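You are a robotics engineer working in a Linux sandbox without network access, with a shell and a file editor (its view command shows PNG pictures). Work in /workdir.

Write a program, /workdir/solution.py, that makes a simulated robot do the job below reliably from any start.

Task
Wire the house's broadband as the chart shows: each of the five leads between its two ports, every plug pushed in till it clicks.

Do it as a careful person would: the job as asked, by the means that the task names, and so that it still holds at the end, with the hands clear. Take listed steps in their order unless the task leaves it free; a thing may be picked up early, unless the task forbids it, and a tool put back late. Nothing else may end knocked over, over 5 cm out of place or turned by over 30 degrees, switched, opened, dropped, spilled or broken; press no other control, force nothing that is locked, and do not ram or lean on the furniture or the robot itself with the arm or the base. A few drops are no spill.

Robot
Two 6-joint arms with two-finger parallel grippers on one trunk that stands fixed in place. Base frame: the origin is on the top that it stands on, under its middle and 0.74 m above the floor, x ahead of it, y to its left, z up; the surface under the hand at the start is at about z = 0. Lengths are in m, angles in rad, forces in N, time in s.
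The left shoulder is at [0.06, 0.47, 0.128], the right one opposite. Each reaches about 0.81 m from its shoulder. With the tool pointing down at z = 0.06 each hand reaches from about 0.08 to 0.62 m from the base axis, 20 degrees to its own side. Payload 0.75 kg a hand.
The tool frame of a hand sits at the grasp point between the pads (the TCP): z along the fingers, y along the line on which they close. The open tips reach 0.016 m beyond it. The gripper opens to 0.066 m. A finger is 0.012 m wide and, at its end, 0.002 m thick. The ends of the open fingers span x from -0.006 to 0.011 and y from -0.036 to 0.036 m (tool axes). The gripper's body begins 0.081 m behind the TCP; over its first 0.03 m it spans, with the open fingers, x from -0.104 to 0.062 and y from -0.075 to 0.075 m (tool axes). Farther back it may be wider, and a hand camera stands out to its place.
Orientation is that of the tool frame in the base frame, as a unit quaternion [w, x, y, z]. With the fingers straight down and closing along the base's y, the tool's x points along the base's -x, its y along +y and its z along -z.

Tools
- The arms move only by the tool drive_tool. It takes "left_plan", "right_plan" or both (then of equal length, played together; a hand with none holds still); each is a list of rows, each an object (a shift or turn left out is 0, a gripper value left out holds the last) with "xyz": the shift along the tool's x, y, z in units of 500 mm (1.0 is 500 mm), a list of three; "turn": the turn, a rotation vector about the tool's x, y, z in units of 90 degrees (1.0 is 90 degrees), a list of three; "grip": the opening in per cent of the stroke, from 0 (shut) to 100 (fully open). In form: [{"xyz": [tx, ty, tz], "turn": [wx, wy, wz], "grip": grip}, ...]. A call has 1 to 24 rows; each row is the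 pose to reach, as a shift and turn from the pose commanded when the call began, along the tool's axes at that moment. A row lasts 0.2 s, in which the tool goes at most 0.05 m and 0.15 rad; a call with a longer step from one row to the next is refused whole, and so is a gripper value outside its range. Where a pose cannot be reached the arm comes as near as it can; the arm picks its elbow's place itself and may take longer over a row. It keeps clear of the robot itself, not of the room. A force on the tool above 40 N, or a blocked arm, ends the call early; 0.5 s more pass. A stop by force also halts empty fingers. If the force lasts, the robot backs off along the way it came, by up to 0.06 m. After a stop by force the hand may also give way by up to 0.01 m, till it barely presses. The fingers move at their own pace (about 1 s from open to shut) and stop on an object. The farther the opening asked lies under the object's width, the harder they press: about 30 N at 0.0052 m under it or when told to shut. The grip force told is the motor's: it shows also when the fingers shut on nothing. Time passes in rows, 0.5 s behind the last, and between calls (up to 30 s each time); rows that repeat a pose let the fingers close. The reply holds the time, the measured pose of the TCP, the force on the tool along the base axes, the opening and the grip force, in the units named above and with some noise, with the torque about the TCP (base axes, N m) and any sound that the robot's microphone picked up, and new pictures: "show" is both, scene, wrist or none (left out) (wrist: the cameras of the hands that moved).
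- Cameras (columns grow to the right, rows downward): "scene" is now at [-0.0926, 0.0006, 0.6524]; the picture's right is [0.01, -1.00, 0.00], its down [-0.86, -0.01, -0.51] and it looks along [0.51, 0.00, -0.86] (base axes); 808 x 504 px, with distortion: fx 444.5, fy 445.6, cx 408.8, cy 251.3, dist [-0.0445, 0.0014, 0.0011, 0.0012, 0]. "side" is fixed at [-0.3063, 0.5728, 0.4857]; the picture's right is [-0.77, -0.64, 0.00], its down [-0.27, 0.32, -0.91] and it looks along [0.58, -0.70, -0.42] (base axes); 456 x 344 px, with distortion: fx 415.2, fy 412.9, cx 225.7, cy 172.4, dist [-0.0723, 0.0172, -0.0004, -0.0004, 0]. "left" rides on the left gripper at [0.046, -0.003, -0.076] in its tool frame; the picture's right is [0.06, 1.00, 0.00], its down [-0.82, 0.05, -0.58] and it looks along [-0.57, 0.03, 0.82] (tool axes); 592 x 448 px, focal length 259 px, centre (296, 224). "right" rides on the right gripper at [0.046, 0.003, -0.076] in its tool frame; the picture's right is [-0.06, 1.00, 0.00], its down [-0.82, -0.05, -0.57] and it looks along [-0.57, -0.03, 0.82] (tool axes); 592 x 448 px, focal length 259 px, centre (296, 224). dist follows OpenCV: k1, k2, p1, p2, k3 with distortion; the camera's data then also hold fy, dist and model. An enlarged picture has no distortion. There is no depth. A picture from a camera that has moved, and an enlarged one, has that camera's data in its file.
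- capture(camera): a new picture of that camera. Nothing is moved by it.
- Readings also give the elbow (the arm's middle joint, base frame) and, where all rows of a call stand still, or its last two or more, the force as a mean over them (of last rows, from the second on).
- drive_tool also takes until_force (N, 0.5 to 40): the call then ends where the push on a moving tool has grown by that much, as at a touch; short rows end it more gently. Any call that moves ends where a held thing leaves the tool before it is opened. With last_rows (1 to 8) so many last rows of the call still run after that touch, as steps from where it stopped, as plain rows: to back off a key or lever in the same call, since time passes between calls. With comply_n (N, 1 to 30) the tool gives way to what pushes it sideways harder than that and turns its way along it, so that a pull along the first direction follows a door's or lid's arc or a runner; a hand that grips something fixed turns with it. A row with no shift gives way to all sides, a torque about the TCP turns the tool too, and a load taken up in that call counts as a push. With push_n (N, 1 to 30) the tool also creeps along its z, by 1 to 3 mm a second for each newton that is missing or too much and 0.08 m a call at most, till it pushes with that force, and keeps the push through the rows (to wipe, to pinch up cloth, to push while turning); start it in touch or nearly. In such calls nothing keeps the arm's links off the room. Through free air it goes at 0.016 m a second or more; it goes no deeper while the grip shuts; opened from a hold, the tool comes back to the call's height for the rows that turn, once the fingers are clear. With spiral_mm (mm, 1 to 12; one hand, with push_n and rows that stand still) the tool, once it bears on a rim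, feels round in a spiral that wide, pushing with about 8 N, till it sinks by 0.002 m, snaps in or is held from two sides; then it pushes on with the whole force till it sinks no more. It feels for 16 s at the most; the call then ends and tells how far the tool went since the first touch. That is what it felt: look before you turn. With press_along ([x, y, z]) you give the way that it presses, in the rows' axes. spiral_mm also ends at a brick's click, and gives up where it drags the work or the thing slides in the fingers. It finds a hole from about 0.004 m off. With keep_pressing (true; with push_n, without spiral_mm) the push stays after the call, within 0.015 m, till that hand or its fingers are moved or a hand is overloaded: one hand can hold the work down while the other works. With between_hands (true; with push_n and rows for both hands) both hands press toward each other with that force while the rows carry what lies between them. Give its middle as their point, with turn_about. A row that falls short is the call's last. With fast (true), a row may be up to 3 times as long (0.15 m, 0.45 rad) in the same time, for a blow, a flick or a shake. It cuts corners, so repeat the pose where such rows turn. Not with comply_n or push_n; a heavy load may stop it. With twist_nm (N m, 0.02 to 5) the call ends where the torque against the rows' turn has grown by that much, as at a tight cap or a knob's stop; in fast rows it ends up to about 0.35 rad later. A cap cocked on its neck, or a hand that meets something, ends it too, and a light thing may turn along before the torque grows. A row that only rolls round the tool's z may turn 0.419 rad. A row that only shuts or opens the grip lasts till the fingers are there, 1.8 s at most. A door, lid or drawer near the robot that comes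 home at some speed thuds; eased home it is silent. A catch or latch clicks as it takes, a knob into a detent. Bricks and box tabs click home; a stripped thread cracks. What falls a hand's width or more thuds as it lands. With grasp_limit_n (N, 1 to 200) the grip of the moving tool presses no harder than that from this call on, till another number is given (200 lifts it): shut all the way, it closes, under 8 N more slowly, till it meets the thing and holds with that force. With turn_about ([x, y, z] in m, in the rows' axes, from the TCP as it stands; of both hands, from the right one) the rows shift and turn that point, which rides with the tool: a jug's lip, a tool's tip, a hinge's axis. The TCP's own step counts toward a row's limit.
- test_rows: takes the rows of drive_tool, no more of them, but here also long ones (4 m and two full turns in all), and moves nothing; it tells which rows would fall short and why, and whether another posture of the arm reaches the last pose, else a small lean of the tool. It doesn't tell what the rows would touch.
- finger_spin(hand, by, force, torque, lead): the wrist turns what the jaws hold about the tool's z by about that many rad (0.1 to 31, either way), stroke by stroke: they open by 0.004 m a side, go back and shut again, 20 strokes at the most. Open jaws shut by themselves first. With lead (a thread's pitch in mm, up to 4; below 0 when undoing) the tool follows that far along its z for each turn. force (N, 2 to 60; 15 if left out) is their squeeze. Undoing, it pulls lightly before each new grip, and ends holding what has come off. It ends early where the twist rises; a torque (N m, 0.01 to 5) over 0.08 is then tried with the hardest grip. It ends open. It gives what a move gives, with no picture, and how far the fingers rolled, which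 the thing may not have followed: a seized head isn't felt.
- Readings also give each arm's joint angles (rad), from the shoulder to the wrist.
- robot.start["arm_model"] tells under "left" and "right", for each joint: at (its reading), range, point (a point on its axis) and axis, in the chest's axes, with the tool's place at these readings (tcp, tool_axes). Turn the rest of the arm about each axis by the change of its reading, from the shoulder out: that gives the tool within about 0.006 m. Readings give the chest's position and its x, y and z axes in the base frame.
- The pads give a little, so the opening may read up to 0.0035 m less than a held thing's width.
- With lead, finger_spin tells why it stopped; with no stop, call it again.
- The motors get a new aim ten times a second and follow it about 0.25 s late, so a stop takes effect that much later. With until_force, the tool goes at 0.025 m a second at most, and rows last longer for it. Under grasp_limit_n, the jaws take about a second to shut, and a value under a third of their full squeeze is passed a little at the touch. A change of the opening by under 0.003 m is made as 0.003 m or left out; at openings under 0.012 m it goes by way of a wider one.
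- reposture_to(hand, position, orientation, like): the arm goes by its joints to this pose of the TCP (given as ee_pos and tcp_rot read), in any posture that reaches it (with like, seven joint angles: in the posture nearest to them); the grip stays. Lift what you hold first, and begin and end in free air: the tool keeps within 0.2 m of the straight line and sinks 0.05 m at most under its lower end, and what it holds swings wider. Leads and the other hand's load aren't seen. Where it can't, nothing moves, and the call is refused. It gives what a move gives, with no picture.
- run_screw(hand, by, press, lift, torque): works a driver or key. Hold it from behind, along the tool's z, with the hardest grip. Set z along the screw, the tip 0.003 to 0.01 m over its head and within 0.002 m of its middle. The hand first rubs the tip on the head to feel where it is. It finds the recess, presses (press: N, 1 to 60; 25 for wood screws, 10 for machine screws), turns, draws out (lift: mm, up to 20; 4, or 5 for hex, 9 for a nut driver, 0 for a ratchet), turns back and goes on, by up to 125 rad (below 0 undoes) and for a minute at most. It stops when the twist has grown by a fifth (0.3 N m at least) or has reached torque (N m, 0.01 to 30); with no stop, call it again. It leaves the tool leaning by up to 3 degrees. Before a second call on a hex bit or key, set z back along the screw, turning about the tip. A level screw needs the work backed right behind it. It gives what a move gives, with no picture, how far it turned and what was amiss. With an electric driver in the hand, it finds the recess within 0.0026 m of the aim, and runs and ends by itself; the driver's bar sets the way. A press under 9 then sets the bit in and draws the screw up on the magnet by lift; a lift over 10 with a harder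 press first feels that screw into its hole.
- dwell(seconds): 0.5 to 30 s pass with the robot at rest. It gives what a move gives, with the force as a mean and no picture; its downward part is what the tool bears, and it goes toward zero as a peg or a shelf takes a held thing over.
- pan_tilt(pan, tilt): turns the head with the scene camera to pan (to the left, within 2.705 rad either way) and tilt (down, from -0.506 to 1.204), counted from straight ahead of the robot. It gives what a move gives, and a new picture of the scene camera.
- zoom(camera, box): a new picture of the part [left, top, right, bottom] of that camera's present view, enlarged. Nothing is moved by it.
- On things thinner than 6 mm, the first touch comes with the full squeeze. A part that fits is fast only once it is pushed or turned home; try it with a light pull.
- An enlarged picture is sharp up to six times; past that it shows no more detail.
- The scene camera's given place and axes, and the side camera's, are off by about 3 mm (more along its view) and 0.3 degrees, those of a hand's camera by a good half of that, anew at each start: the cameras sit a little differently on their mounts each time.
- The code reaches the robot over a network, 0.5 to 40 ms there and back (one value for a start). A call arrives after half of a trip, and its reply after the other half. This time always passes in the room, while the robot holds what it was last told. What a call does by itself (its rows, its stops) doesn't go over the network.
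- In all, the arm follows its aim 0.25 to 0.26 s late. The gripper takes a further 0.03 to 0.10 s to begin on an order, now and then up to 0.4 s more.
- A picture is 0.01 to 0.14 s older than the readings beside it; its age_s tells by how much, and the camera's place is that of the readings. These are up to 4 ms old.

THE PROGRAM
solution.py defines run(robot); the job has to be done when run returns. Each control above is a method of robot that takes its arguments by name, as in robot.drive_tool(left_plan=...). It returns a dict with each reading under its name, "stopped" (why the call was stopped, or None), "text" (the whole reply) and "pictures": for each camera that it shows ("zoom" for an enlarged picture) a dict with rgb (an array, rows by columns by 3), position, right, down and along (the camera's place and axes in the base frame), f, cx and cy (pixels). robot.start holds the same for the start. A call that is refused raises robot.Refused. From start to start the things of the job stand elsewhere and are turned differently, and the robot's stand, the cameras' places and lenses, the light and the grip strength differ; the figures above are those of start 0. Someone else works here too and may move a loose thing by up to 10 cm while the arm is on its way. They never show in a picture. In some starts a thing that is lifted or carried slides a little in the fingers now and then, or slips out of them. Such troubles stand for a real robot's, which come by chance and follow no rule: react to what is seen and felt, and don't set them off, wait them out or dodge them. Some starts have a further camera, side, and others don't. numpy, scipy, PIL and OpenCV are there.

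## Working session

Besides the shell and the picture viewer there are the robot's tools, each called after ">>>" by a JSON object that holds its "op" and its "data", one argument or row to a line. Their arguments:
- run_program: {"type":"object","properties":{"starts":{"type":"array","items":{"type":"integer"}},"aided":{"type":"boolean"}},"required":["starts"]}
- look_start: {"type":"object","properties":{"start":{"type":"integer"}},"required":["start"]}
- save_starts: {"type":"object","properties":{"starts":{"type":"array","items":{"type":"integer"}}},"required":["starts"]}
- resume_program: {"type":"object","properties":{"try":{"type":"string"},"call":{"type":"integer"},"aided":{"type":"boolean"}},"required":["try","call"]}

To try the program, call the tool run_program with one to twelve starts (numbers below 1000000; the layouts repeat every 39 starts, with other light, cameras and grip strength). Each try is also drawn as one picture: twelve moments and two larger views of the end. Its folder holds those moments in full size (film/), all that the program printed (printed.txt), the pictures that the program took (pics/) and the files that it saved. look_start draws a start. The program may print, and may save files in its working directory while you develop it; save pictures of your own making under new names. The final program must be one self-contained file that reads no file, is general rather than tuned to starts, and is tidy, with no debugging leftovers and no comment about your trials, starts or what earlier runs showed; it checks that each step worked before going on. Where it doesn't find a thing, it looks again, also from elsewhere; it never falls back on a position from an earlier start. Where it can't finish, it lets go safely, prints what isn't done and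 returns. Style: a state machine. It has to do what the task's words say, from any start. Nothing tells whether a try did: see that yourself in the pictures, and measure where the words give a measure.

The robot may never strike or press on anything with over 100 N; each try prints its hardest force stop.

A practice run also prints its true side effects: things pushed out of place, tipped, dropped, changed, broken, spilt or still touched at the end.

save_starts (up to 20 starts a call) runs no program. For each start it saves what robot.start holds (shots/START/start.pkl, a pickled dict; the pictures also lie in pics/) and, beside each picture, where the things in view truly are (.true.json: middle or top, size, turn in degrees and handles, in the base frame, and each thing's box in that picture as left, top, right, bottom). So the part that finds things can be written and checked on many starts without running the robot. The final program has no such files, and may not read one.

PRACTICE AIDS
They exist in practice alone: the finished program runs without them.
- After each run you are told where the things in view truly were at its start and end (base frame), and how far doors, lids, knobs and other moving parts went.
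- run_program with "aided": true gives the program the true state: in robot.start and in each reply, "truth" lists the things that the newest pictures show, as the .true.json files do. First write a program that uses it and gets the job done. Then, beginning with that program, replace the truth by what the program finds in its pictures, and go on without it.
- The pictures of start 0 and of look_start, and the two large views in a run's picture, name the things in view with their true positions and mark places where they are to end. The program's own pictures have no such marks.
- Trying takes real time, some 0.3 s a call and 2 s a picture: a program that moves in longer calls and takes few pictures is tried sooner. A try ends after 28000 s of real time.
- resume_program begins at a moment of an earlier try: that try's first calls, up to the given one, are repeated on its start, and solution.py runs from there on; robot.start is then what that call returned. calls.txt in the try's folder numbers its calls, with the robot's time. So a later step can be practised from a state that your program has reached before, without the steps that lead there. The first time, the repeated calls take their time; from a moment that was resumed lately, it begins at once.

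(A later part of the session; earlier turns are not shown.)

View /workdir/dev/v/a.png

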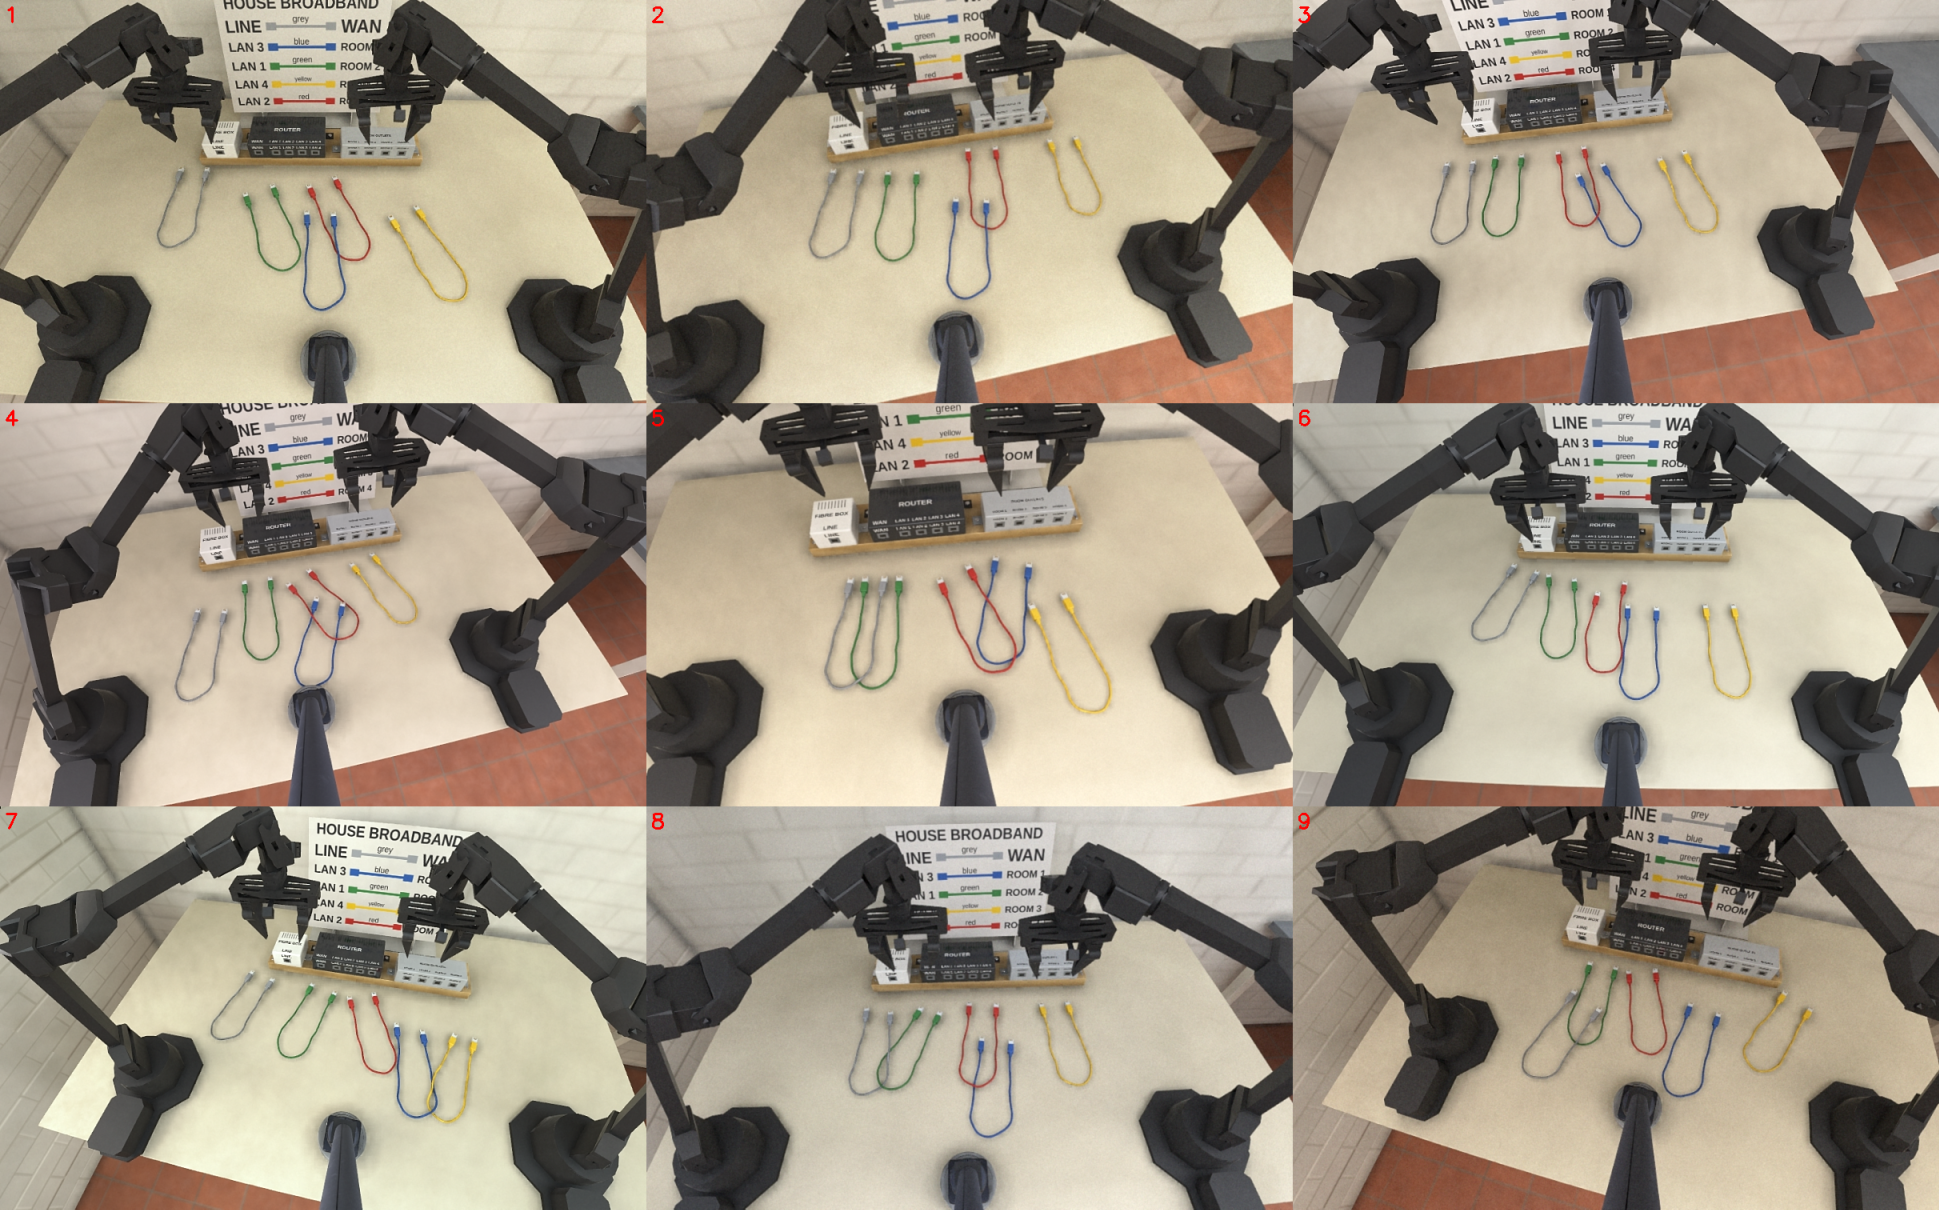

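View /workdir/dev/v/b.png

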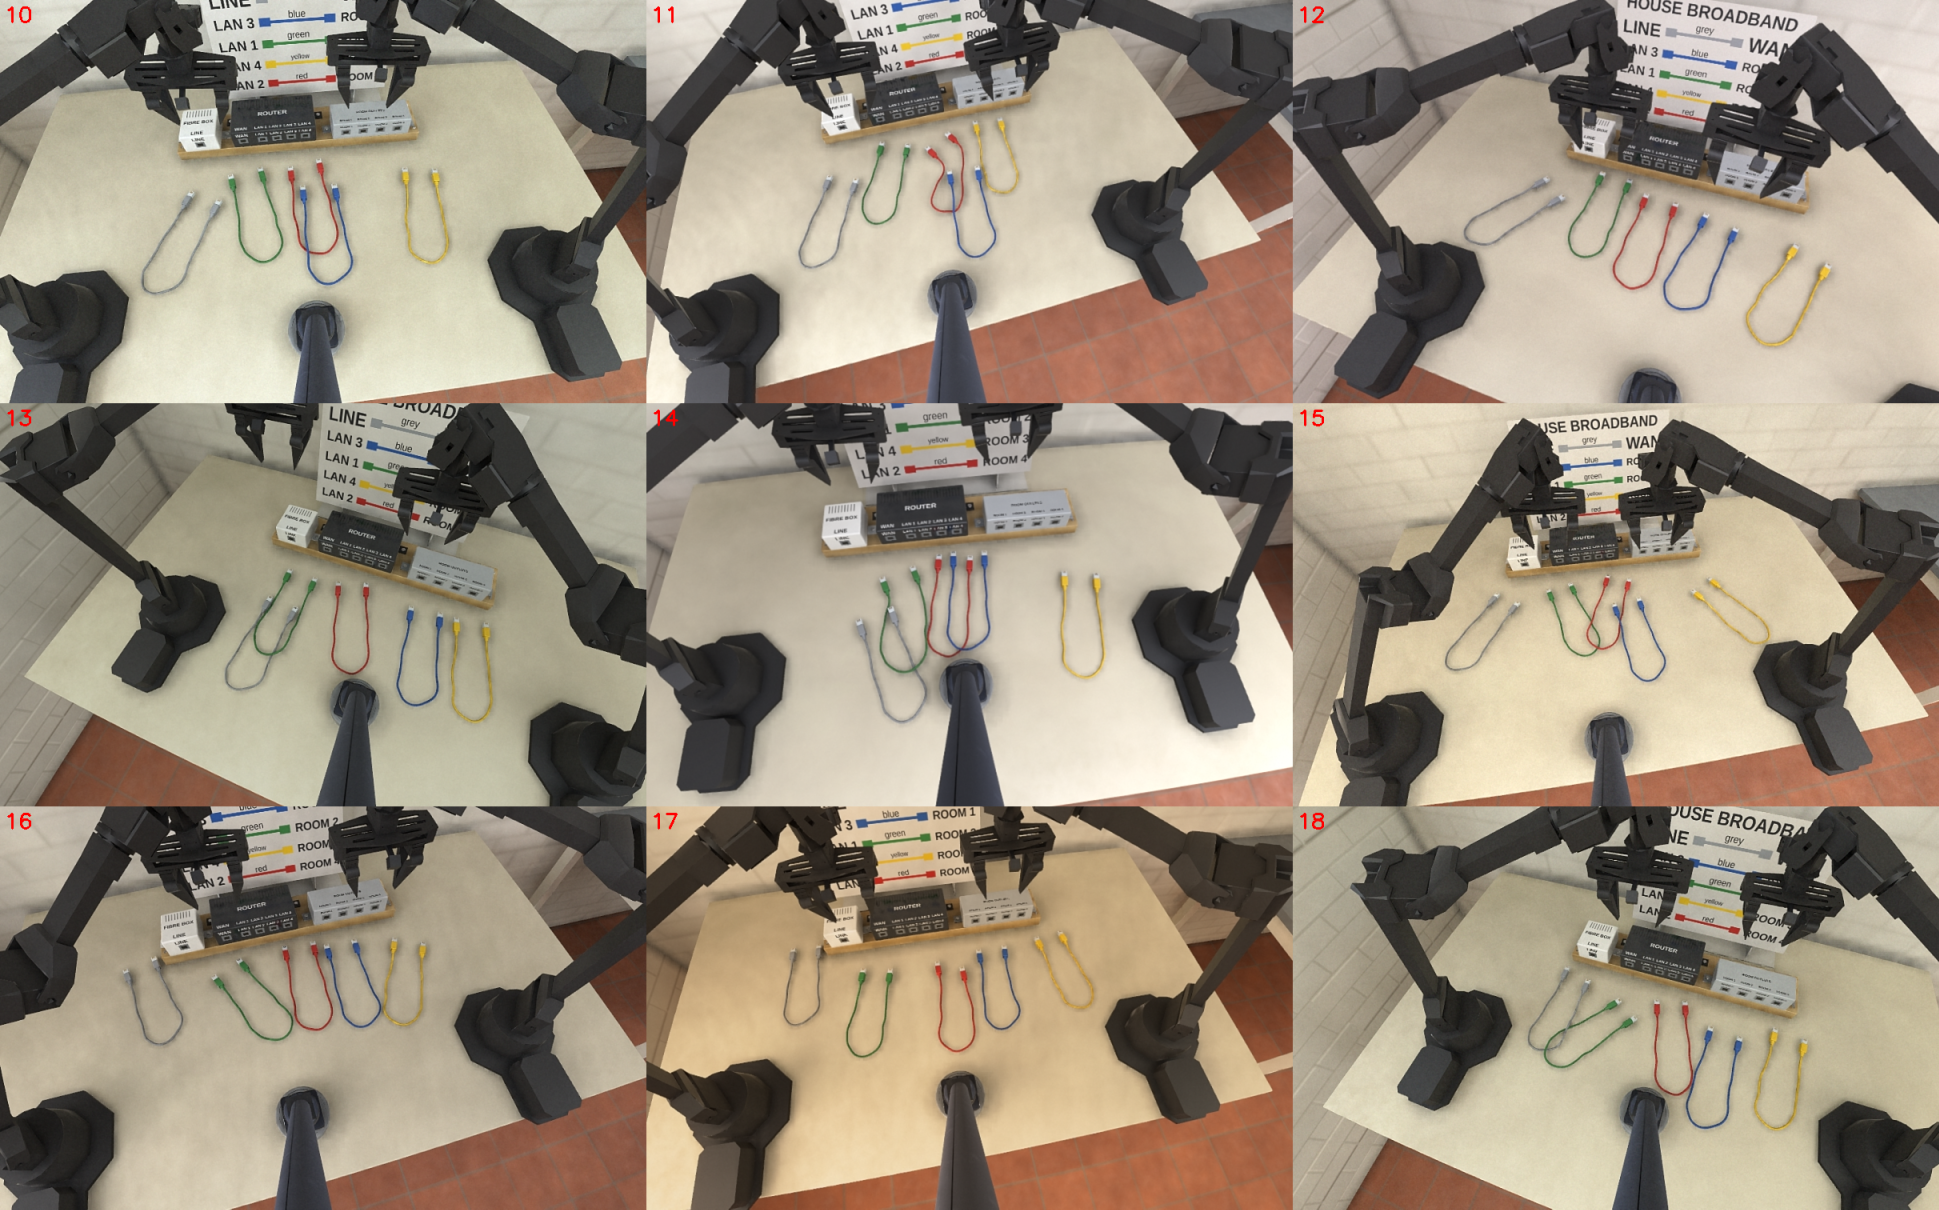

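View /workdir/dev/v/c.png

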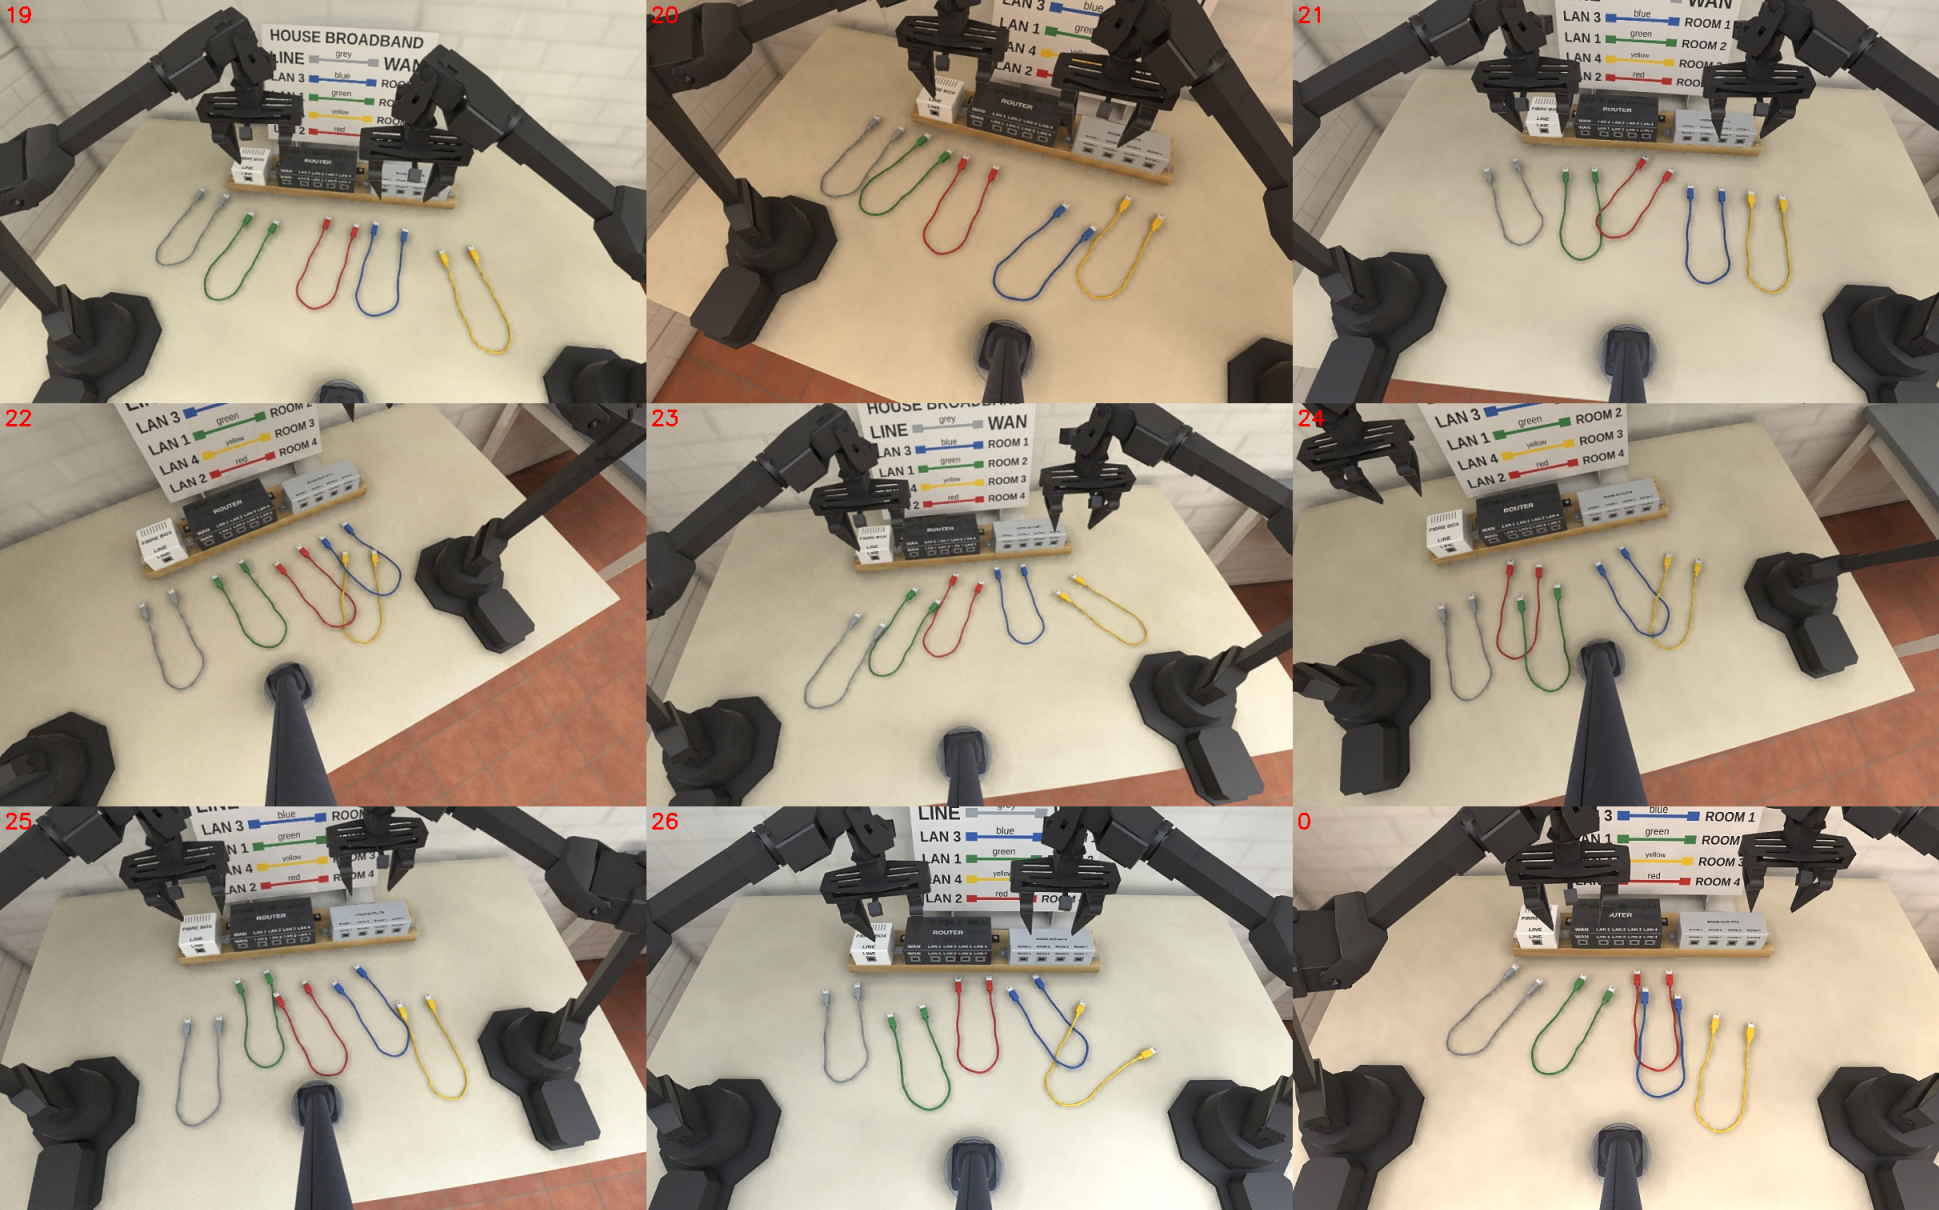

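```bash
cd /workdir; python3 -c "
import json,pickle,numpy as np
for s in range(27):
    t=json.load(open(f'shots/{s}/pics/000_scene.true.json'))['things']
    d=pickle.load(open(f'shots/{s}/start.pkl','rb'))
    print(s, d['pictures'].keys().__len__(), d['pictures']['scene']['position'], d['pictures']['scene']['f'], d['head pan, tilt'], d['arm_model']['left']['point'][0], d['chest position'],[(x['centre'],x['yaw']) for x in t if 'chart' in x['name']], set(x['name'] for x in t if 'plug' not in x['name'] and 'lead' not in x['name']))
    print('    ',' '.join('%s(%.2f,%.2f,%d,t%d,z%.0f-%.0f)'%(x['name'][:3],x['centre'][0],x['centre'][1],x['yaw']+90,x['tilt'],x['foot_top_z'][0]*1000,x['foot_top_z'][1]*1000) for x in t if 'plug' in x['name']))
"
```

```text
0 4 [-9.260e-02  6.000e-04  6.524e-01] 444.5 [0.009, 1.035] [0.06, 0.47, -0.048] [0.0001, 0.0, 0.128] [([0.642, -0.084, 0.173], -90.0)] {'wiring chart'}
     gre(0.39,0.25,-33,t90,z0-12) gre(0.35,0.19,-33,t90,z0-12) blu(0.32,-0.05,-4,t90,z0-12) blu(0.31,-0.12,0,t90,z0-12) gre(0.36,0.09,-27,t90,z0-12) gre(0.33,0.03,-27,t90,z0-12) yel(0.26,-0.20,-16,t90,z0-12) yel(0.24,-0.26,-17,t90,z0-12) red(0.37,-0.04,-1,t90,z0-12) red(0.37,-0.11,-1,t90,z0-12)
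1 4 [-8.780e-02  6.000e-04  6.577e-01] 397.6 [0.007, 0.958] [0.06, 0.47, -0.048] [-0.0001, 0.0, 0.128] [([0.696, 0.065, 0.173], -90.0)] {'wiring chart'}
     gre(0.45,0.40,0,t90,z0-12) gre(0.45,0.33,0,t90,z0-12) blu(0.31,0.05,5,t90,z0-12) blu(0.31,-0.01,4,t87,z-1-14) gre(0.37,0.20,23,t90,z0-12) gre(0.39,0.14,23,t90,z0-12) yel(0.30,-0.16,24,t90,z0-12) yel(0.33,-0.22,24,t90,z0-12) red(0.39,0.04,23,t90,z0-12) red(0.42,-0.02,23,t90,z0-12)
2 4 [-0.0928 -0.0133  0.6535] 403.1 [-0.195, 1.019] [0.06, 0.47, -0.048] [-0.0001, 0.0001, 0.128] [([0.698, -0.05, 0.173], -90.0)] {'wiring chart'}
     gre(0.44,0.24,-13,t90,z0-12) gre(0.42,0.17,-13,t90,z0-12) blu(0.29,-0.05,-13,t90,z0-12) blu(0.27,-0.12,-13,t88,z0-14) gre(0.40,0.11,-10,t90,z0-12) gre(0.39,0.04,-11,t90,z0-12) yel(0.42,-0.33,-3,t90,z0-12) yel(0.42,-0.40,-3,t90,z0-12) red(0.44,-0.10,-6,t90,z0-12) red(0.43,-0.18,-6,t90,z0-12)
3 4 [-0.0964 -0.0093  0.6493] 362.7 [-0.145, 1.082] [0.06, 0.47, -0.048] [0.0, -0.0002, 0.128] [([0.685, 0.096, 0.173], -91.0)] {'wiring chart'}
     gre(0.40,0.39,-3,t90,z0-12) gre(0.40,0.32,-3,t90,z0-12) blu(0.32,0.03,19,t90,z0-12) blu(0.34,-0.04,19,t90,z0-12) gre(0.41,0.26,-5,t90,z0-12) gre(0.40,0.19,-5,t90,z0-12) yel(0.33,-0.19,10,t90,z0-12) yel(0.35,-0.26,10,t90,z0-12) red(0.40,0.09,6,t90,z0-12) red(0.40,0.01,6,t90,z0-12)
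4 4 [-0.0957 -0.0127  0.6504] 345.4 [-0.195, 1.063] [0.06, 0.47, -0.048] [0.0, -0.0003, 0.1281] [([0.636, -0.092, 0.173], -90.0)] {'wiring chart'}
     gre(0.29,0.26,-13,t90,z0-12) gre(0.27,0.19,-13,t90,z0-12) blu(0.26,-0.05,-24,t90,z0-12) blu(0.23,-0.12,-24,t90,z0-12) gre(0.35,0.13,-1,t90,z0-12) gre(0.35,0.06,-1,t90,z0-12) yel(0.36,-0.19,20,t90,z0-12) yel(0.38,-0.25,20,t90,z0-12) red(0.32,0.00,29,t90,z0-12) red(0.36,-0.06,29,t90,z0-12)
5 4 [-0.0973 -0.0067  0.648 ] 448.8 [-0.106, 1.101] [0.06, 0.47, -0.048] [-0.0, -0.0001, 0.128] [([0.595, -0.034, 0.173], -90.0)] {'wiring chart'}
     gre(0.29,0.21,-11,t90,z0-12) gre(0.29,0.14,-11,t90,z0-12) blu(0.31,-0.09,-16,t90,z0-12) blu(0.29,-0.16,-15,t90,z0-12) gre(0.29,0.18,-4,t90,z0-12) gre(0.29,0.11,-4,t90,z0-12) yel(0.19,-0.16,12,t90,z0-12) yel(0.21,-0.23,12,t90,z0-12) red(0.27,0.02,15,t90,z0-12) red(0.30,-0.04,19,t88,z-1-14)
6 4 [-0.0896  0.0014  0.6557] 380.4 [0.021, 0.988] [0.06, 0.47, -0.048] [-0.0001, -0.0, 0.128] [([0.7, -0.005, 0.173], -90.0)] {'wiring chart'}
     gre(0.44,0.31,-18,t90,z0-12) gre(0.41,0.24,-18,t90,z0-12) blu(0.31,-0.01,-1,t90,z0-12) blu(0.30,-0.08,-4,t90,z0-12) gre(0.40,0.20,9,t90,z0-12) gre(0.39,0.13,7,t90,z0-12) yel(0.31,-0.21,1,t90,z0-12) yel(0.32,-0.28,1,t90,z0-12) red(0.35,0.07,-10,t90,z0-12) red(0.38,-0.00,-9,t90,z0-12)
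7 4 [-0.0912  0.0136  0.6553] 349.0 [0.195, 0.993] [0.06, 0.47, -0.048] [0.0001, -0.0001, 0.1279] [([0.647, -0.002, 0.173], -89.0)] {'wiring chart'}
     gre(0.39,0.35,-13,t90,z0-12) gre(0.37,0.28,-13,t90,z0-12) blu(0.29,-0.10,10,t90,z0-12) blu(0.28,-0.17,12,t90,z0-12) gre(0.38,0.16,-14,t90,z0-12) gre(0.36,0.09,-14,t90,z0-12) yel(0.29,-0.25,-21,t90,z0-13) yel(0.28,-0.30,-15,t90,z0-12) red(0.35,0.03,21,t90,z0-12) red(0.38,-0.04,21,t90,z0-12)
8 4 [-0.0854 -0.0031  0.6607] 385.4 [-0.042, 0.916] [0.06, 0.47, -0.048] [0.0, -0.0001, 0.128] [([0.697, -0.036, 0.173], -89.0)] {'wiring chart'}
     gre(0.40,0.26,2,t90,z0-12) gre(0.39,0.19,4,t88,z-1-14) blu(0.30,-0.04,-9,t90,z0-12) blu(0.29,-0.11,-9,t90,z0-12) gre(0.40,0.12,-27,t90,z0-12) gre(0.38,0.07,-23,t90,z0-12) yel(0.40,-0.21,4,t90,z0-12) yel(0.40,-0.28,3,t90,z0-12) red(0.41,-0.02,-6,t90,z0-12) red(0.40,-0.09,-6,t90,z0-12)
9 4 [-0.0979  0.0151  0.6489] 362.6 [0.239, 1.087] [0.06, 0.47, -0.048] [0.0001, 0.0001, 0.128] [([0.599, -0.007, 0.173], -90.0)] {'wiring chart'}
     gre(0.23,0.22,-17,t90,z0-12) gre(0.19,0.15,-18,t87,z-1-14) blu(0.26,-0.08,-9,t90,z0-12) blu(0.25,-0.15,-9,t90,z0-12) gre(0.32,0.20,1,t90,z0-12) gre(0.33,0.13,1,t90,z0-12) yel(0.36,-0.31,-27,t90,z0-12) yel(0.32,-0.37,-27,t90,z0-12) red(0.32,0.09,17,t90,z0-12) red(0.34,0.02,17,t90,z0-12)
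10 4 [-0.0937 -0.0072  0.6515] 409.2 [-0.108, 1.047] [0.06, 0.47, -0.048] [0.0001, -0.0001, 0.128] [([0.634, -0.025, 0.173], -90.0)] {'wiring chart'}
     gre(0.31,0.27,-24,t90,z0-12) gre(0.28,0.20,-24,t90,z0-12) blu(0.30,0.00,1,t90,z0-12) blu(0.30,-0.07,3,t90,z0-12) gre(0.35,0.17,12,t90,z0-12) gre(0.36,0.10,12,t90,z0-12) yel(0.32,-0.24,-8,t90,z0-12) yel(0.31,-0.31,-8,t90,z0-12) red(0.36,0.03,2,t90,z0-12) red(0.37,-0.04,5,t90,z0-12)
11 4 [-0.0998 -0.0162  0.6474] 365.4 [-0.264, 1.112] [0.06, 0.47, -0.048] [0.0001, 0.0001, 0.1278] [([0.684, -0.106, 0.173], -89.0)] {'wiring chart'}
     gre(0.35,0.25,-23,t90,z0-12) gre(0.33,0.18,-23,t90,z0-12) blu(0.29,-0.06,-5,t87,z-1-14) blu(0.28,-0.13,-5,t90,z0-12) gre(0.42,0.10,-21,t90,z0-12) gre(0.40,0.04,-21,t90,z0-12) yel(0.43,-0.17,-5,t90,z0-12) yel(0.42,-0.24,-5,t90,z0-12) red(0.38,-0.03,28,t90,z0-12) red(0.41,-0.09,28,t90,z0-12)
12 4 [-0.0889  0.0225  0.6607] 436.4 [0.307, 0.916] [0.06, 0.47, -0.048] [0.0003, 0.0002, 0.1281] [([0.685, 0.067, 0.173], -89.0)] {'wiring chart'}
     gre(0.38,0.38,-34,t90,z0-12) gre(0.34,0.32,-34,t90,z0-12) blu(0.39,-0.02,-14,t90,z0-12) blu(0.37,-0.09,-14,t90,z0-12) gre(0.44,0.24,-2,t90,z0-12) gre(0.44,0.17,-2,t90,z0-12) yel(0.37,-0.22,-24,t90,z0-12) yel(0.34,-0.29,-24,t90,z0-12) red(0.40,0.12,-3,t90,z0-12) red(0.40,0.05,-3,t90,z0-12)
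13 4 [-0.1009  0.0221  0.6481] 361.2 [0.358, 1.1] [0.06, 0.47, -0.048] [-0.0002, 0.0001, 0.128] [([0.538, 0.064, 0.173], -91.0)] {'wiring chart'}
     gre(0.15,0.28,-4,t90,z0-12) gre(0.15,0.21,-4,t90,z0-12) blu(0.25,-0.07,6,t90,z0-12) blu(0.26,-0.14,6,t90,z0-12) gre(0.25,0.26,-1,t90,z0-12) gre(0.25,0.19,-1,t90,z0-12) yel(0.26,-0.18,9,t90,z0-12) yel(0.27,-0.25,9,t90,z0-12) red(0.26,0.12,17,t90,z0-12) red(0.28,0.06,17,t90,z0-12)
14 4 [-0.1017 -0.0067  0.6443] 403.1 [-0.113, 1.162] [0.06, 0.47, -0.048] [-0.0001, -0.0001, 0.1279] [([0.545, 0.0, 0.173], -90.0)] {'wiring chart'}
     gre(0.14,0.21,17,t90,z0-12) gre(0.17,0.14,17,t90,z0-12) blu(0.29,0.00,-5,t90,z0-12) blu(0.28,-0.07,-5,t90,z0-12) gre(0.24,0.16,16,t90,z0-12) gre(0.26,0.09,16,t90,z0-12) yel(0.21,-0.24,-11,t90,z0-12) yel(0.20,-0.31,-11,t90,z0-12) red(0.28,0.04,-9,t90,z0-12) red(0.27,-0.04,-9,t90,z0-12)
15 4 [-0.0899 -0.0101  0.6562] 348.8 [-0.143, 0.979] [0.06, 0.47, -0.048] [0.0001, 0.0001, 0.1281] [([0.683, -0.046, 0.173], -89.0)] {'wiring chart'}
     gre(0.41,0.28,-33,t90,z0-12) gre(0.37,0.23,-33,t90,z0-12) blu(0.32,-0.06,9,t89,z0-13) blu(0.33,-0.13,7,t90,z0-12) gre(0.40,0.12,17,t90,z0-12) gre(0.41,0.06,18,t90,z0-12) yel(0.34,-0.30,32,t90,z0-12) yel(0.38,-0.36,32,t90,z0-12) red(0.43,-0.04,-21,t90,z0-12) red(0.40,-0.10,-21,t90,z0-12)
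16 4 [-0.0991 -0.0165  0.6481] 399.5 [-0.265, 1.101] [0.06, 0.47, -0.048] [-0.0001, -0.0, 0.1278] [([0.635, -0.04, 0.173], -91.0)] {'wiring chart'}
     gre(0.42,0.34,15,t90,z0-12) gre(0.44,0.27,15,t90,z0-12) blu(0.36,-0.15,-2,t90,z0-12) blu(0.36,-0.22,-2,t90,z0-12) gre(0.35,0.13,26,t90,z0-12) gre(0.38,0.06,26,t90,z0-12) yel(0.34,-0.31,-26,t90,z0-12) yel(0.31,-0.38,-26,t90,z0-12) red(0.39,-0.04,-2,t90,z0-12) red(0.38,-0.12,-2,t90,z0-12)
17 4 [-0.0991 -0.0113  0.6471] 362.7 [-0.183, 1.117] [0.06, 0.47, -0.048] [0.0001, -0.0001, 0.128] [([0.642, 0.052, 0.173], -91.0)] {'wiring chart'}
     gre(0.45,0.40,-1,t90,z0-12) gre(0.45,0.32,-1,t90,z0-12) blu(0.35,-0.11,-2,t90,z0-12) blu(0.35,-0.18,-7,t90,z0-12) gre(0.35,0.20,-11,t90,z0-12) gre(0.33,0.13,-12,t90,z0-12) yel(0.37,-0.28,7,t90,z0-12) yel(0.37,-0.35,7,t90,z0-12) red(0.33,0.01,1,t90,z0-12) red(0.30,-0.06,2,t90,z0-12)
18 4 [-0.0983  0.0199  0.6497] 359.6 [0.311, 1.075] [0.06, 0.47, -0.048] [0.0, -0.0001, 0.1281] [([0.548, -0.036, 0.173], -90.0)] {'wiring chart'}
     gre(0.28,0.30,0,t90,z0-12) gre(0.26,0.23,0,t89,z0-13) blu(0.23,-0.10,-4,t90,z0-12) blu(0.22,-0.17,-4,t90,z0-12) gre(0.23,0.15,-39,t90,z0-12) gre(0.20,0.09,-36,t90,z0-12) yel(0.27,-0.26,-7,t90,z0-12) yel(0.26,-0.33,-7,t90,z0-12) red(0.26,0.04,15,t90,z0-12) red(0.28,-0.03,15,t90,z0-12)
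19 4 [-0.0832  0.0096  0.6647] 412.4 [0.124, 0.864] [0.06, 0.47, -0.048] [-0.0, -0.0001, 0.1281] [([0.698, 0.059, 0.173], -91.0)] {'wiring chart'}
     gre(0.46,0.42,-11,t90,z0-12) gre(0.44,0.35,-11,t90,z0-12) blu(0.40,-0.05,-9,t90,z0-12) blu(0.39,-0.12,-9,t90,z0-12) gre(0.39,0.27,-16,t90,z0-12) gre(0.37,0.20,-16,t90,z0-12) yel(0.33,-0.21,15,t90,z0-12) yel(0.35,-0.28,15,t90,z0-12) red(0.40,0.07,-12,t90,z0-12) red(0.39,0.00,-12,t90,z0-12)
20 4 [-0.0958  0.0206  0.6523] 452.4 [0.311, 1.035] [0.06, 0.47, -0.048] [0.0, -0.0001, 0.1279] [([0.646, 0.0, 0.173], -88.0)] {'wiring chart'}
     gre(0.40,0.44,-11,t90,z0-12) gre(0.39,0.36,-11,t90,z0-12) blu(0.30,-0.04,-28,t90,z0-12) blu(0.27,-0.10,-28,t90,z0-12) gre(0.39,0.30,-23,t90,z0-12) gre(0.36,0.23,-23,t90,z0-12) yel(0.36,-0.16,-20,t90,z0-12) yel(0.33,-0.23,-21,t90,z0-12) red(0.35,0.19,-5,t90,z0-12) red(0.35,0.12,-5,t90,z0-12)
21 4 [-0.0907  0.0049  0.6546] 424.4 [0.072, 1.002] [0.06, 0.47, -0.048] [0.0, -0.0001, 0.1281] [([0.696, 0.006, 0.173], -91.0)] {'wiring chart'}
     gre(0.38,0.36,29,t90,z0-12) gre(0.41,0.30,29,t90,z0-12) blu(0.36,-0.12,-2,t90,z0-12) blu(0.36,-0.20,-2,t90,z0-12) gre(0.39,0.17,9,t90,z0-12) gre(0.39,0.10,11,t87,z-1-14) yel(0.35,-0.26,-7,t90,z0-12) yel(0.34,-0.33,-7,t90,z0-12) red(0.44,-0.01,-29,t90,z0-12) red(0.41,-0.07,-30,t90,z0-12)
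22 4 [-0.1075 -0.0263  0.6444] 380.8 [-0.464, 1.161] [0.06, 0.47, -0.048] [-0.0, 0.0, 0.128] [([0.591, -0.126, 0.173], -92.0)] {'wiring chart'}
     gre(0.31,0.23,3,t90,z0-12) gre(0.32,0.16,3,t90,z0-12) blu(0.29,-0.23,8,t90,z0-12) blu(0.30,-0.30,9,t90,z0-12) gre(0.31,0.06,8,t90,z0-12) gre(0.32,-0.02,8,t90,z0-12) yel(0.23,-0.24,-28,t88,z0-13) yel(0.20,-0.31,-27,t90,z0-12) red(0.27,-0.09,13,t90,z0-12) red(0.29,-0.16,14,t90,z0-12)
23 4 [-0.0895 -0.0083  0.6562] 390.8 [-0.119, 0.979] [0.06, 0.47, -0.048] [0.0001, 0.0001, 0.128] [([0.686, -0.039, 0.173], -89.0)] {'wiring chart'}
     gre(0.33,0.24,-29,t90,z0-12) gre(0.29,0.17,-29,t90,z0-12) blu(0.43,-0.13,2,t90,z0-12) blu(0.44,-0.20,2,t90,z0-12) gre(0.39,0.10,-38,t90,z0-12) gre(0.35,0.04,-38,t90,z0-12) yel(0.34,-0.28,40,t90,z0-12) yel(0.39,-0.34,40,t90,z0-12) red(0.43,-0.01,-28,t90,z0-12) red(0.39,-0.08,-28,t90,z0-12)
24 4 [-0.1056 -0.0132  0.6422] 366.2 [-0.239, 1.201] [0.06, 0.47, -0.048] [0.0, 0.0001, 0.1282] [([0.535, 0.029, 0.173], -89.0)] {'wiring chart'}
     gre(0.20,0.33,6,t90,z0-12) gre(0.21,0.26,6,t90,z0-12) blu(0.23,-0.05,14,t90,z0-12) blu(0.26,-0.11,19,t90,z0-12) gre(0.18,0.15,-1,t89,z0-13) gre(0.19,0.07,-6,t90,z0-12) yel(0.21,-0.21,-27,t88,z-1-14) yel(0.17,-0.28,-28,t90,z0-12) red(0.28,0.17,-14,t90,z0-12) red(0.25,0.10,-11,t90,z0-12)
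25 4 [-0.0982 -0.008   0.6474] 394.5 [-0.127, 1.112] [0.06, 0.47, -0.048] [0.0, 0.0001, 0.128] [([0.588, -0.009, 0.173], -88.0)] {'wiring chart'}
     gre(0.21,0.27,-2,t90,z0-12) gre(0.21,0.20,-2,t90,z0-12) blu(0.27,-0.08,32,t90,z0-12) blu(0.31,-0.14,32,t90,z0-12) gre(0.30,0.15,16,t90,z0-12) gre(0.32,0.08,16,t90,z0-12) yel(0.19,-0.21,9,t90,z0-12) yel(0.20,-0.29,9,t90,z0-12) red(0.25,0.06,21,t90,z0-12) red(0.28,-0.01,21,t90,z0-12)
26 4 [-9.000e-02  5.000e-04  6.551e-01] 434.7 [0.007, 0.995] [0.06, 0.47, -0.048] [0.0001, -0.0001, 0.128] [([0.646, -0.074, 0.173], -90.0)] {'wiring chart'}
     gre(0.36,0.34,14,t90,z0-12) gre(0.38,0.27,14,t90,z0-12) blu(0.37,-0.09,26,t90,z0-12) blu(0.40,-0.15,24,t90,z0-12) gre(0.30,0.18,19,t90,z0-12) gre(0.32,0.11,19,t90,z0-12) yel(0.33,-0.24,-30,t88,z0-14) yel(0.22,-0.36,-64,t90,z0-12) red(0.39,0.04,3,t90,z0-12) red(0.40,-0.04,3,t90,z0-12)
```

```bash
cd /workdir; cat > dev/lib0.py <<'E'
import numpy as np, cv2, pickle, time
from scipy.spatial.transform import Rotation as Rot
def quat2R(q): return Rot.from_quat([q[1],q[2],q[3],q[0]]).as_matrix()
DOWN=np.diag([-1.,1.,-1.])
def toolR(pitch=0,yaw=0,roll=0):
    # pitch: fingers lean forward (deg)
    return Rot.from_euler('z',yaw,degrees=True).as_matrix()@Rot.from_euler('x',roll,degrees=True).as_matrix()@Rot.from_euler('y',-pitch,degrees=True).as_matrix()@DOWN
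class Arm:
    def __init__(s,robot,side):
        s.r=robot; s.side=side; s.last=robot.start
        s.p=np.array(robot.start[side+'_ee_pos']); s.R=quat2R(robot.start[side+'_tcp_rot'])
    def meas(s): return np.array(s.last[s.side+'_ee_pos']),quat2R(s.last[s.side+'_tcp_rot'])
    def rows(s,p,R,grip=None,step=0.04,hold=0):
        p=np.array(p,float)
        d=s.R.T@(p-s.p); w=Rot.from_matrix(s.R.T@R).as_rotvec()
        n=int(max(1,np.ceil(np.linalg.norm(d)/step),np.ceil(np.linalg.norm(w)/0.13)))
        rows=[{'xyz':list(d*k/n/0.5),'turn':list(w*k/n/(np.pi/2))} for k in range(1,n+1)]
        rows+=[dict(rows[-1]) for _ in range(hold)]
        if grip is not None:
            for r in rows: r['grip']=grip
        return rows
    def go(s,p,R=None,grip=None,step=0.04,hold=0,**kw):
        if R is None: R=s.R
        rows=s.rows(p,R,grip,step,hold)
        s.last=s.r.drive_tool(**{s.side+'_plan':rows},**kw)
        s.p=np.array(p,float); s.R=R
        m,Rm=s.meas()
        print(s.side,'go',np.round(p,4),'err',np.round((m-s.p)*1000,1),'rot',np.round(np.degrees(Rot.from_matrix(Rm@R.T).as_rotvec()),2),'F',s.last[s.side+'_wrist_force'],'w',s.last[s.side+'_gripper_width'],s.last['stopped'],'t',s.last['time_s'])
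        return s.last
E
cat dev/lib0.py > solution.py; cat >> solution.py <<'E'
def run(robot):
    L=Arm(robot,'left'); R=Arm(robot,'right')
    print(robot.start['truth'] if 'truth' in robot.start else '')
    r=L.go([0.25,0.36,0.25],toolR(0)); print(r['text'])
    R.go([0.25,-0.36,0.25],toolR(0))
    r=robot.capture(camera='scene'); print(r['text'])
    r=robot.pan_tilt(pan=0,tilt=0.8); print(r['text'])
    r=robot.zoom(camera='scene',box=[260,190,620,330]);print(r['text'], {k:v for k,v in r['pictures']['zoom'].items() if k!='rgb'}, r['pictures']['zoom']['rgb'].shape)
    r=robot.zoom(camera='scene',box=[330,220,465,304])
    r=robot.zoom(camera='scene',box=[320,0,620,220])
    R.go([0.37,-0.07,0.10],toolR(0),show='both')
    R.go([0.37,-0.037,0.04],toolR(0),show='both')
    r=robot.zoom(camera='right',box=[196,124,396,274]);print(r['text'], {k:v for k,v in r['pictures']['zoom'].items() if k!='rgb'}, r['pictures']['zoom']['rgb'].shape)
    R.go([0.39,-0.0,0.05],toolR(30),show='both')
    r=robot.zoom(camera='right',box=[196,154,396,304])
    R.go([0.40,-0.2,0.05],toolR(30),show='both')
    r=robot.zoom(camera='right',box=[196,154,396,304])
    R.go([0.40,-0.2,0.05],toolR(45),show='both')
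    R.go([0.37,-0.11,0.05],toolR(30,80),show='both')
    r=robot.zoom(camera='right',box=[196,84,396,234])
E
```

```text
(no output)
```

>>> {"op": "run_program", "data": {
  "starts": [0],
  "aided": true
}}

```text
start 0: the program ran to its end; ended at 16 s after 17 calls; force stops 0; side effects: none; picture: runs/003_start0/film.png
truly, at the start (base frame, m): grey lead middle [0.264, 0.288, 0.003]; grey plug middle [0.388, 0.25, 0.006], turned -123.0 degrees; grey plug middle [0.349, 0.19, 0.006], turned -123.0 degrees; blue lead middle [0.191, -0.079, 0.004]; blue plug middle [0.323, -0.053, 0.006], turned -94.0 degrees; blue plug middle [0.306, -0.123, 0.006], turned -90.0 degrees; green lead middle [0.232, 0.116, 0.003]; green plug middle [0.359, 0.091, 0.006], turned -117.0 degrees; green plug middle [0.326, 0.027, 0.006], turned -117.0 degrees; yellow lead middle [0.129, -0.194, 0.003]; yellow plug middle [0.258, -0.195, 0.006], turned -106.0 degrees; yellow plug middle [0.238, -0.264, 0.006], turned -107.0 degrees; red lead middle [0.246, -0.072, 0.003]; red plug middle [0.37, -0.037, 0.006], turned -91.0 degrees; red plug middle [0.37, -0.109, 0.006], turned -91.0 degrees; wiring chart middle [0.642, -0.084, 0.173], turned -90.0 degrees
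truly, at the end (base frame, m): grey lead middle [0.264, 0.288, 0.003]; grey plug middle [0.388, 0.25, 0.006], turned -123.0 degrees; grey plug middle [0.349, 0.19, 0.006], turned -123.0 degrees; blue lead middle [0.191, -0.079, 0.004]; blue plug middle [0.323, -0.053, 0.006], turned -94.0 degrees; blue plug middle [0.306, -0.123, 0.006], turned -90.0 degrees; green lead middle [0.232, 0.116, 0.003]; green plug middle [0.359, 0.091, 0.006], turned -117.0 degrees; green plug middle [0.326, 0.027, 0.006], turned -117.0 degrees; yellow lead middle [0.129, -0.194, 0.003]; yellow plug middle [0.258, -0.195, 0.006], turned -106.0 degrees; yellow plug middle [0.238, -0.264, 0.006], turned -107.0 degrees; red lead middle [0.246, -0.072, 0.003]; red plug middle [0.37, -0.037, 0.006], turned -91.0 degrees; red plug middle [0.37, -0.109, 0.006], turned -91.0 degrees; wiring chart middle [0.642, -0.084, 0.173], turned -90.0 degrees
r_width: 0.066
right_grip_force: 0.1
right_joint angles: [0.684, 0.026, 0.0, 1.433, -0.002, 1.698, 0.681]
right_elbow: [0.1119, -0.4272, 0.4259]
left joints allow a turn about the tool's z of: [3.491, -2.443]
chest position: [0.0001, 0.0, 0.128]
chest axes: [[1.0, 0.0, 0.0], [0.0, 1.0, 0.0], [0.0, 0.0, 1.0]]
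head pan, tilt: [0.009, 1.035]
right go [ 0.25 -0.36  0.25] err [ 1.3  0.7 -0.2] rot [ 0.34 -0.23  0.11] F [2.7, 1.7, 2.1] w 0.066 None t 3.5
taken
time_s: 4.7
left_ee_pos: [0.2491, 0.3585, 0.249]
left_tcp_rot: [-0.001, -0.002, 1.0, -0.006]
left_wrist_force: [3.0, -0.8, 2.8]
left_wrist_torque: [0.09, 0.03, 0.03]
left_gripper_width: 0.066
left_grip_force: 0.0
left_joint angles: [0.524, -0.463, 0.0, 1.948, 0.01, 1.653, 0.527]
left_elbow: [-0.01, 0.5099, 0.4228]
right_ee_pos: [0.2506, -0.3598, 0.2492]
right_tcp_rot: [0.0, -0.001, 1.0, 0.003]
right_wrist_force: [2.9, 2.1, 1.1]
right_wrist_torque: [0.05, -0.11, -0.03]
right_gripper_width: 0.066
right_grip_force: 0.0
right_joint angles: [0.52, -0.459, 0.0, 1.944, 0.003, 1.653, 0.517]
right_elbow: [-0.0088, -0.509, 0.4231]
chest position: [0.0001, 0.0, 0.128]
chest axes: [[1.0, 0.0, 0.0], [0.0, 1.0, 0.0], [0.0, 0.0, 1.0]]
head pan, tilt: [0.002, 0.799]
2.22 times; it has an f, cx and cy of its own {'position': array([-7.930e-02,  1.000e-04,  6.699e-01]), 'right': array([ 0.0015, -1.    ,  0.    ]), 'down': array([-0.7166, -0.0011, -0.6974]), 'along': array([ 0.6974,  0.001 , -0.7166]), 'f': 988.8, 'cx': 333.5, 'cy': 234.0, 'age_s': 0.041} (507, 808, 3)
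right go [ 0.37 -0.07  0.1 ] err [-2.3 -1.5  0.6] rot [-0.11 -0.11  0.  ] F [-4.7, -5.6, -1.4] w 0.066 None t 7.2
right go [ 0.37  -0.037  0.04 ] err [-1.8 -4.9  0.9] rot [-0.46  0.23  0.11] F [-3.2, -5.3, 0.6] w 0.066 None t 8.1
2.96 times; it has an f, cx and cy of its own {'position': array([ 0.322 , -0.0373,  0.1183]), 'right': array([ 0.0581,  0.9982, -0.0084]), 'down': array([ 0.8183, -0.0429,  0.5732]), 'along': array([ 0.5718, -0.0401, -0.8194]), 'f': 767.9, 'cx': 296.0, 'cy': 298.0, 'age_s': 0.052} (448, 592, 3)
right go [ 0.39 -0.    0.05] err [1.1 0.6 1.2] rot [-0.11  0.34 -0.03] F [0.3, 0.3, 1.4] w 0.066 None t 9.7
right go [ 0.4  -0.2   0.05] err [-0.9  0.  -8.7] rot [-0.43  0.57 -0.59] F [3.4, 3.6, -1.6] w 0.066 None t 11.5
right go [ 0.4  -0.2   0.05] err [ 0.9  0.  -3.1] rot [ 0.24  0.33 -0.27] F [1.4, 1.9, -0.4] w 0.066 None t 12.8
right go [ 0.37 -0.11  0.05] err [-2.8 -1.7  0.7] rot [ 0.01 -0.13  0.14] F [-3.2, -2.7, 0.6] w 0.066 None t 15.6
```

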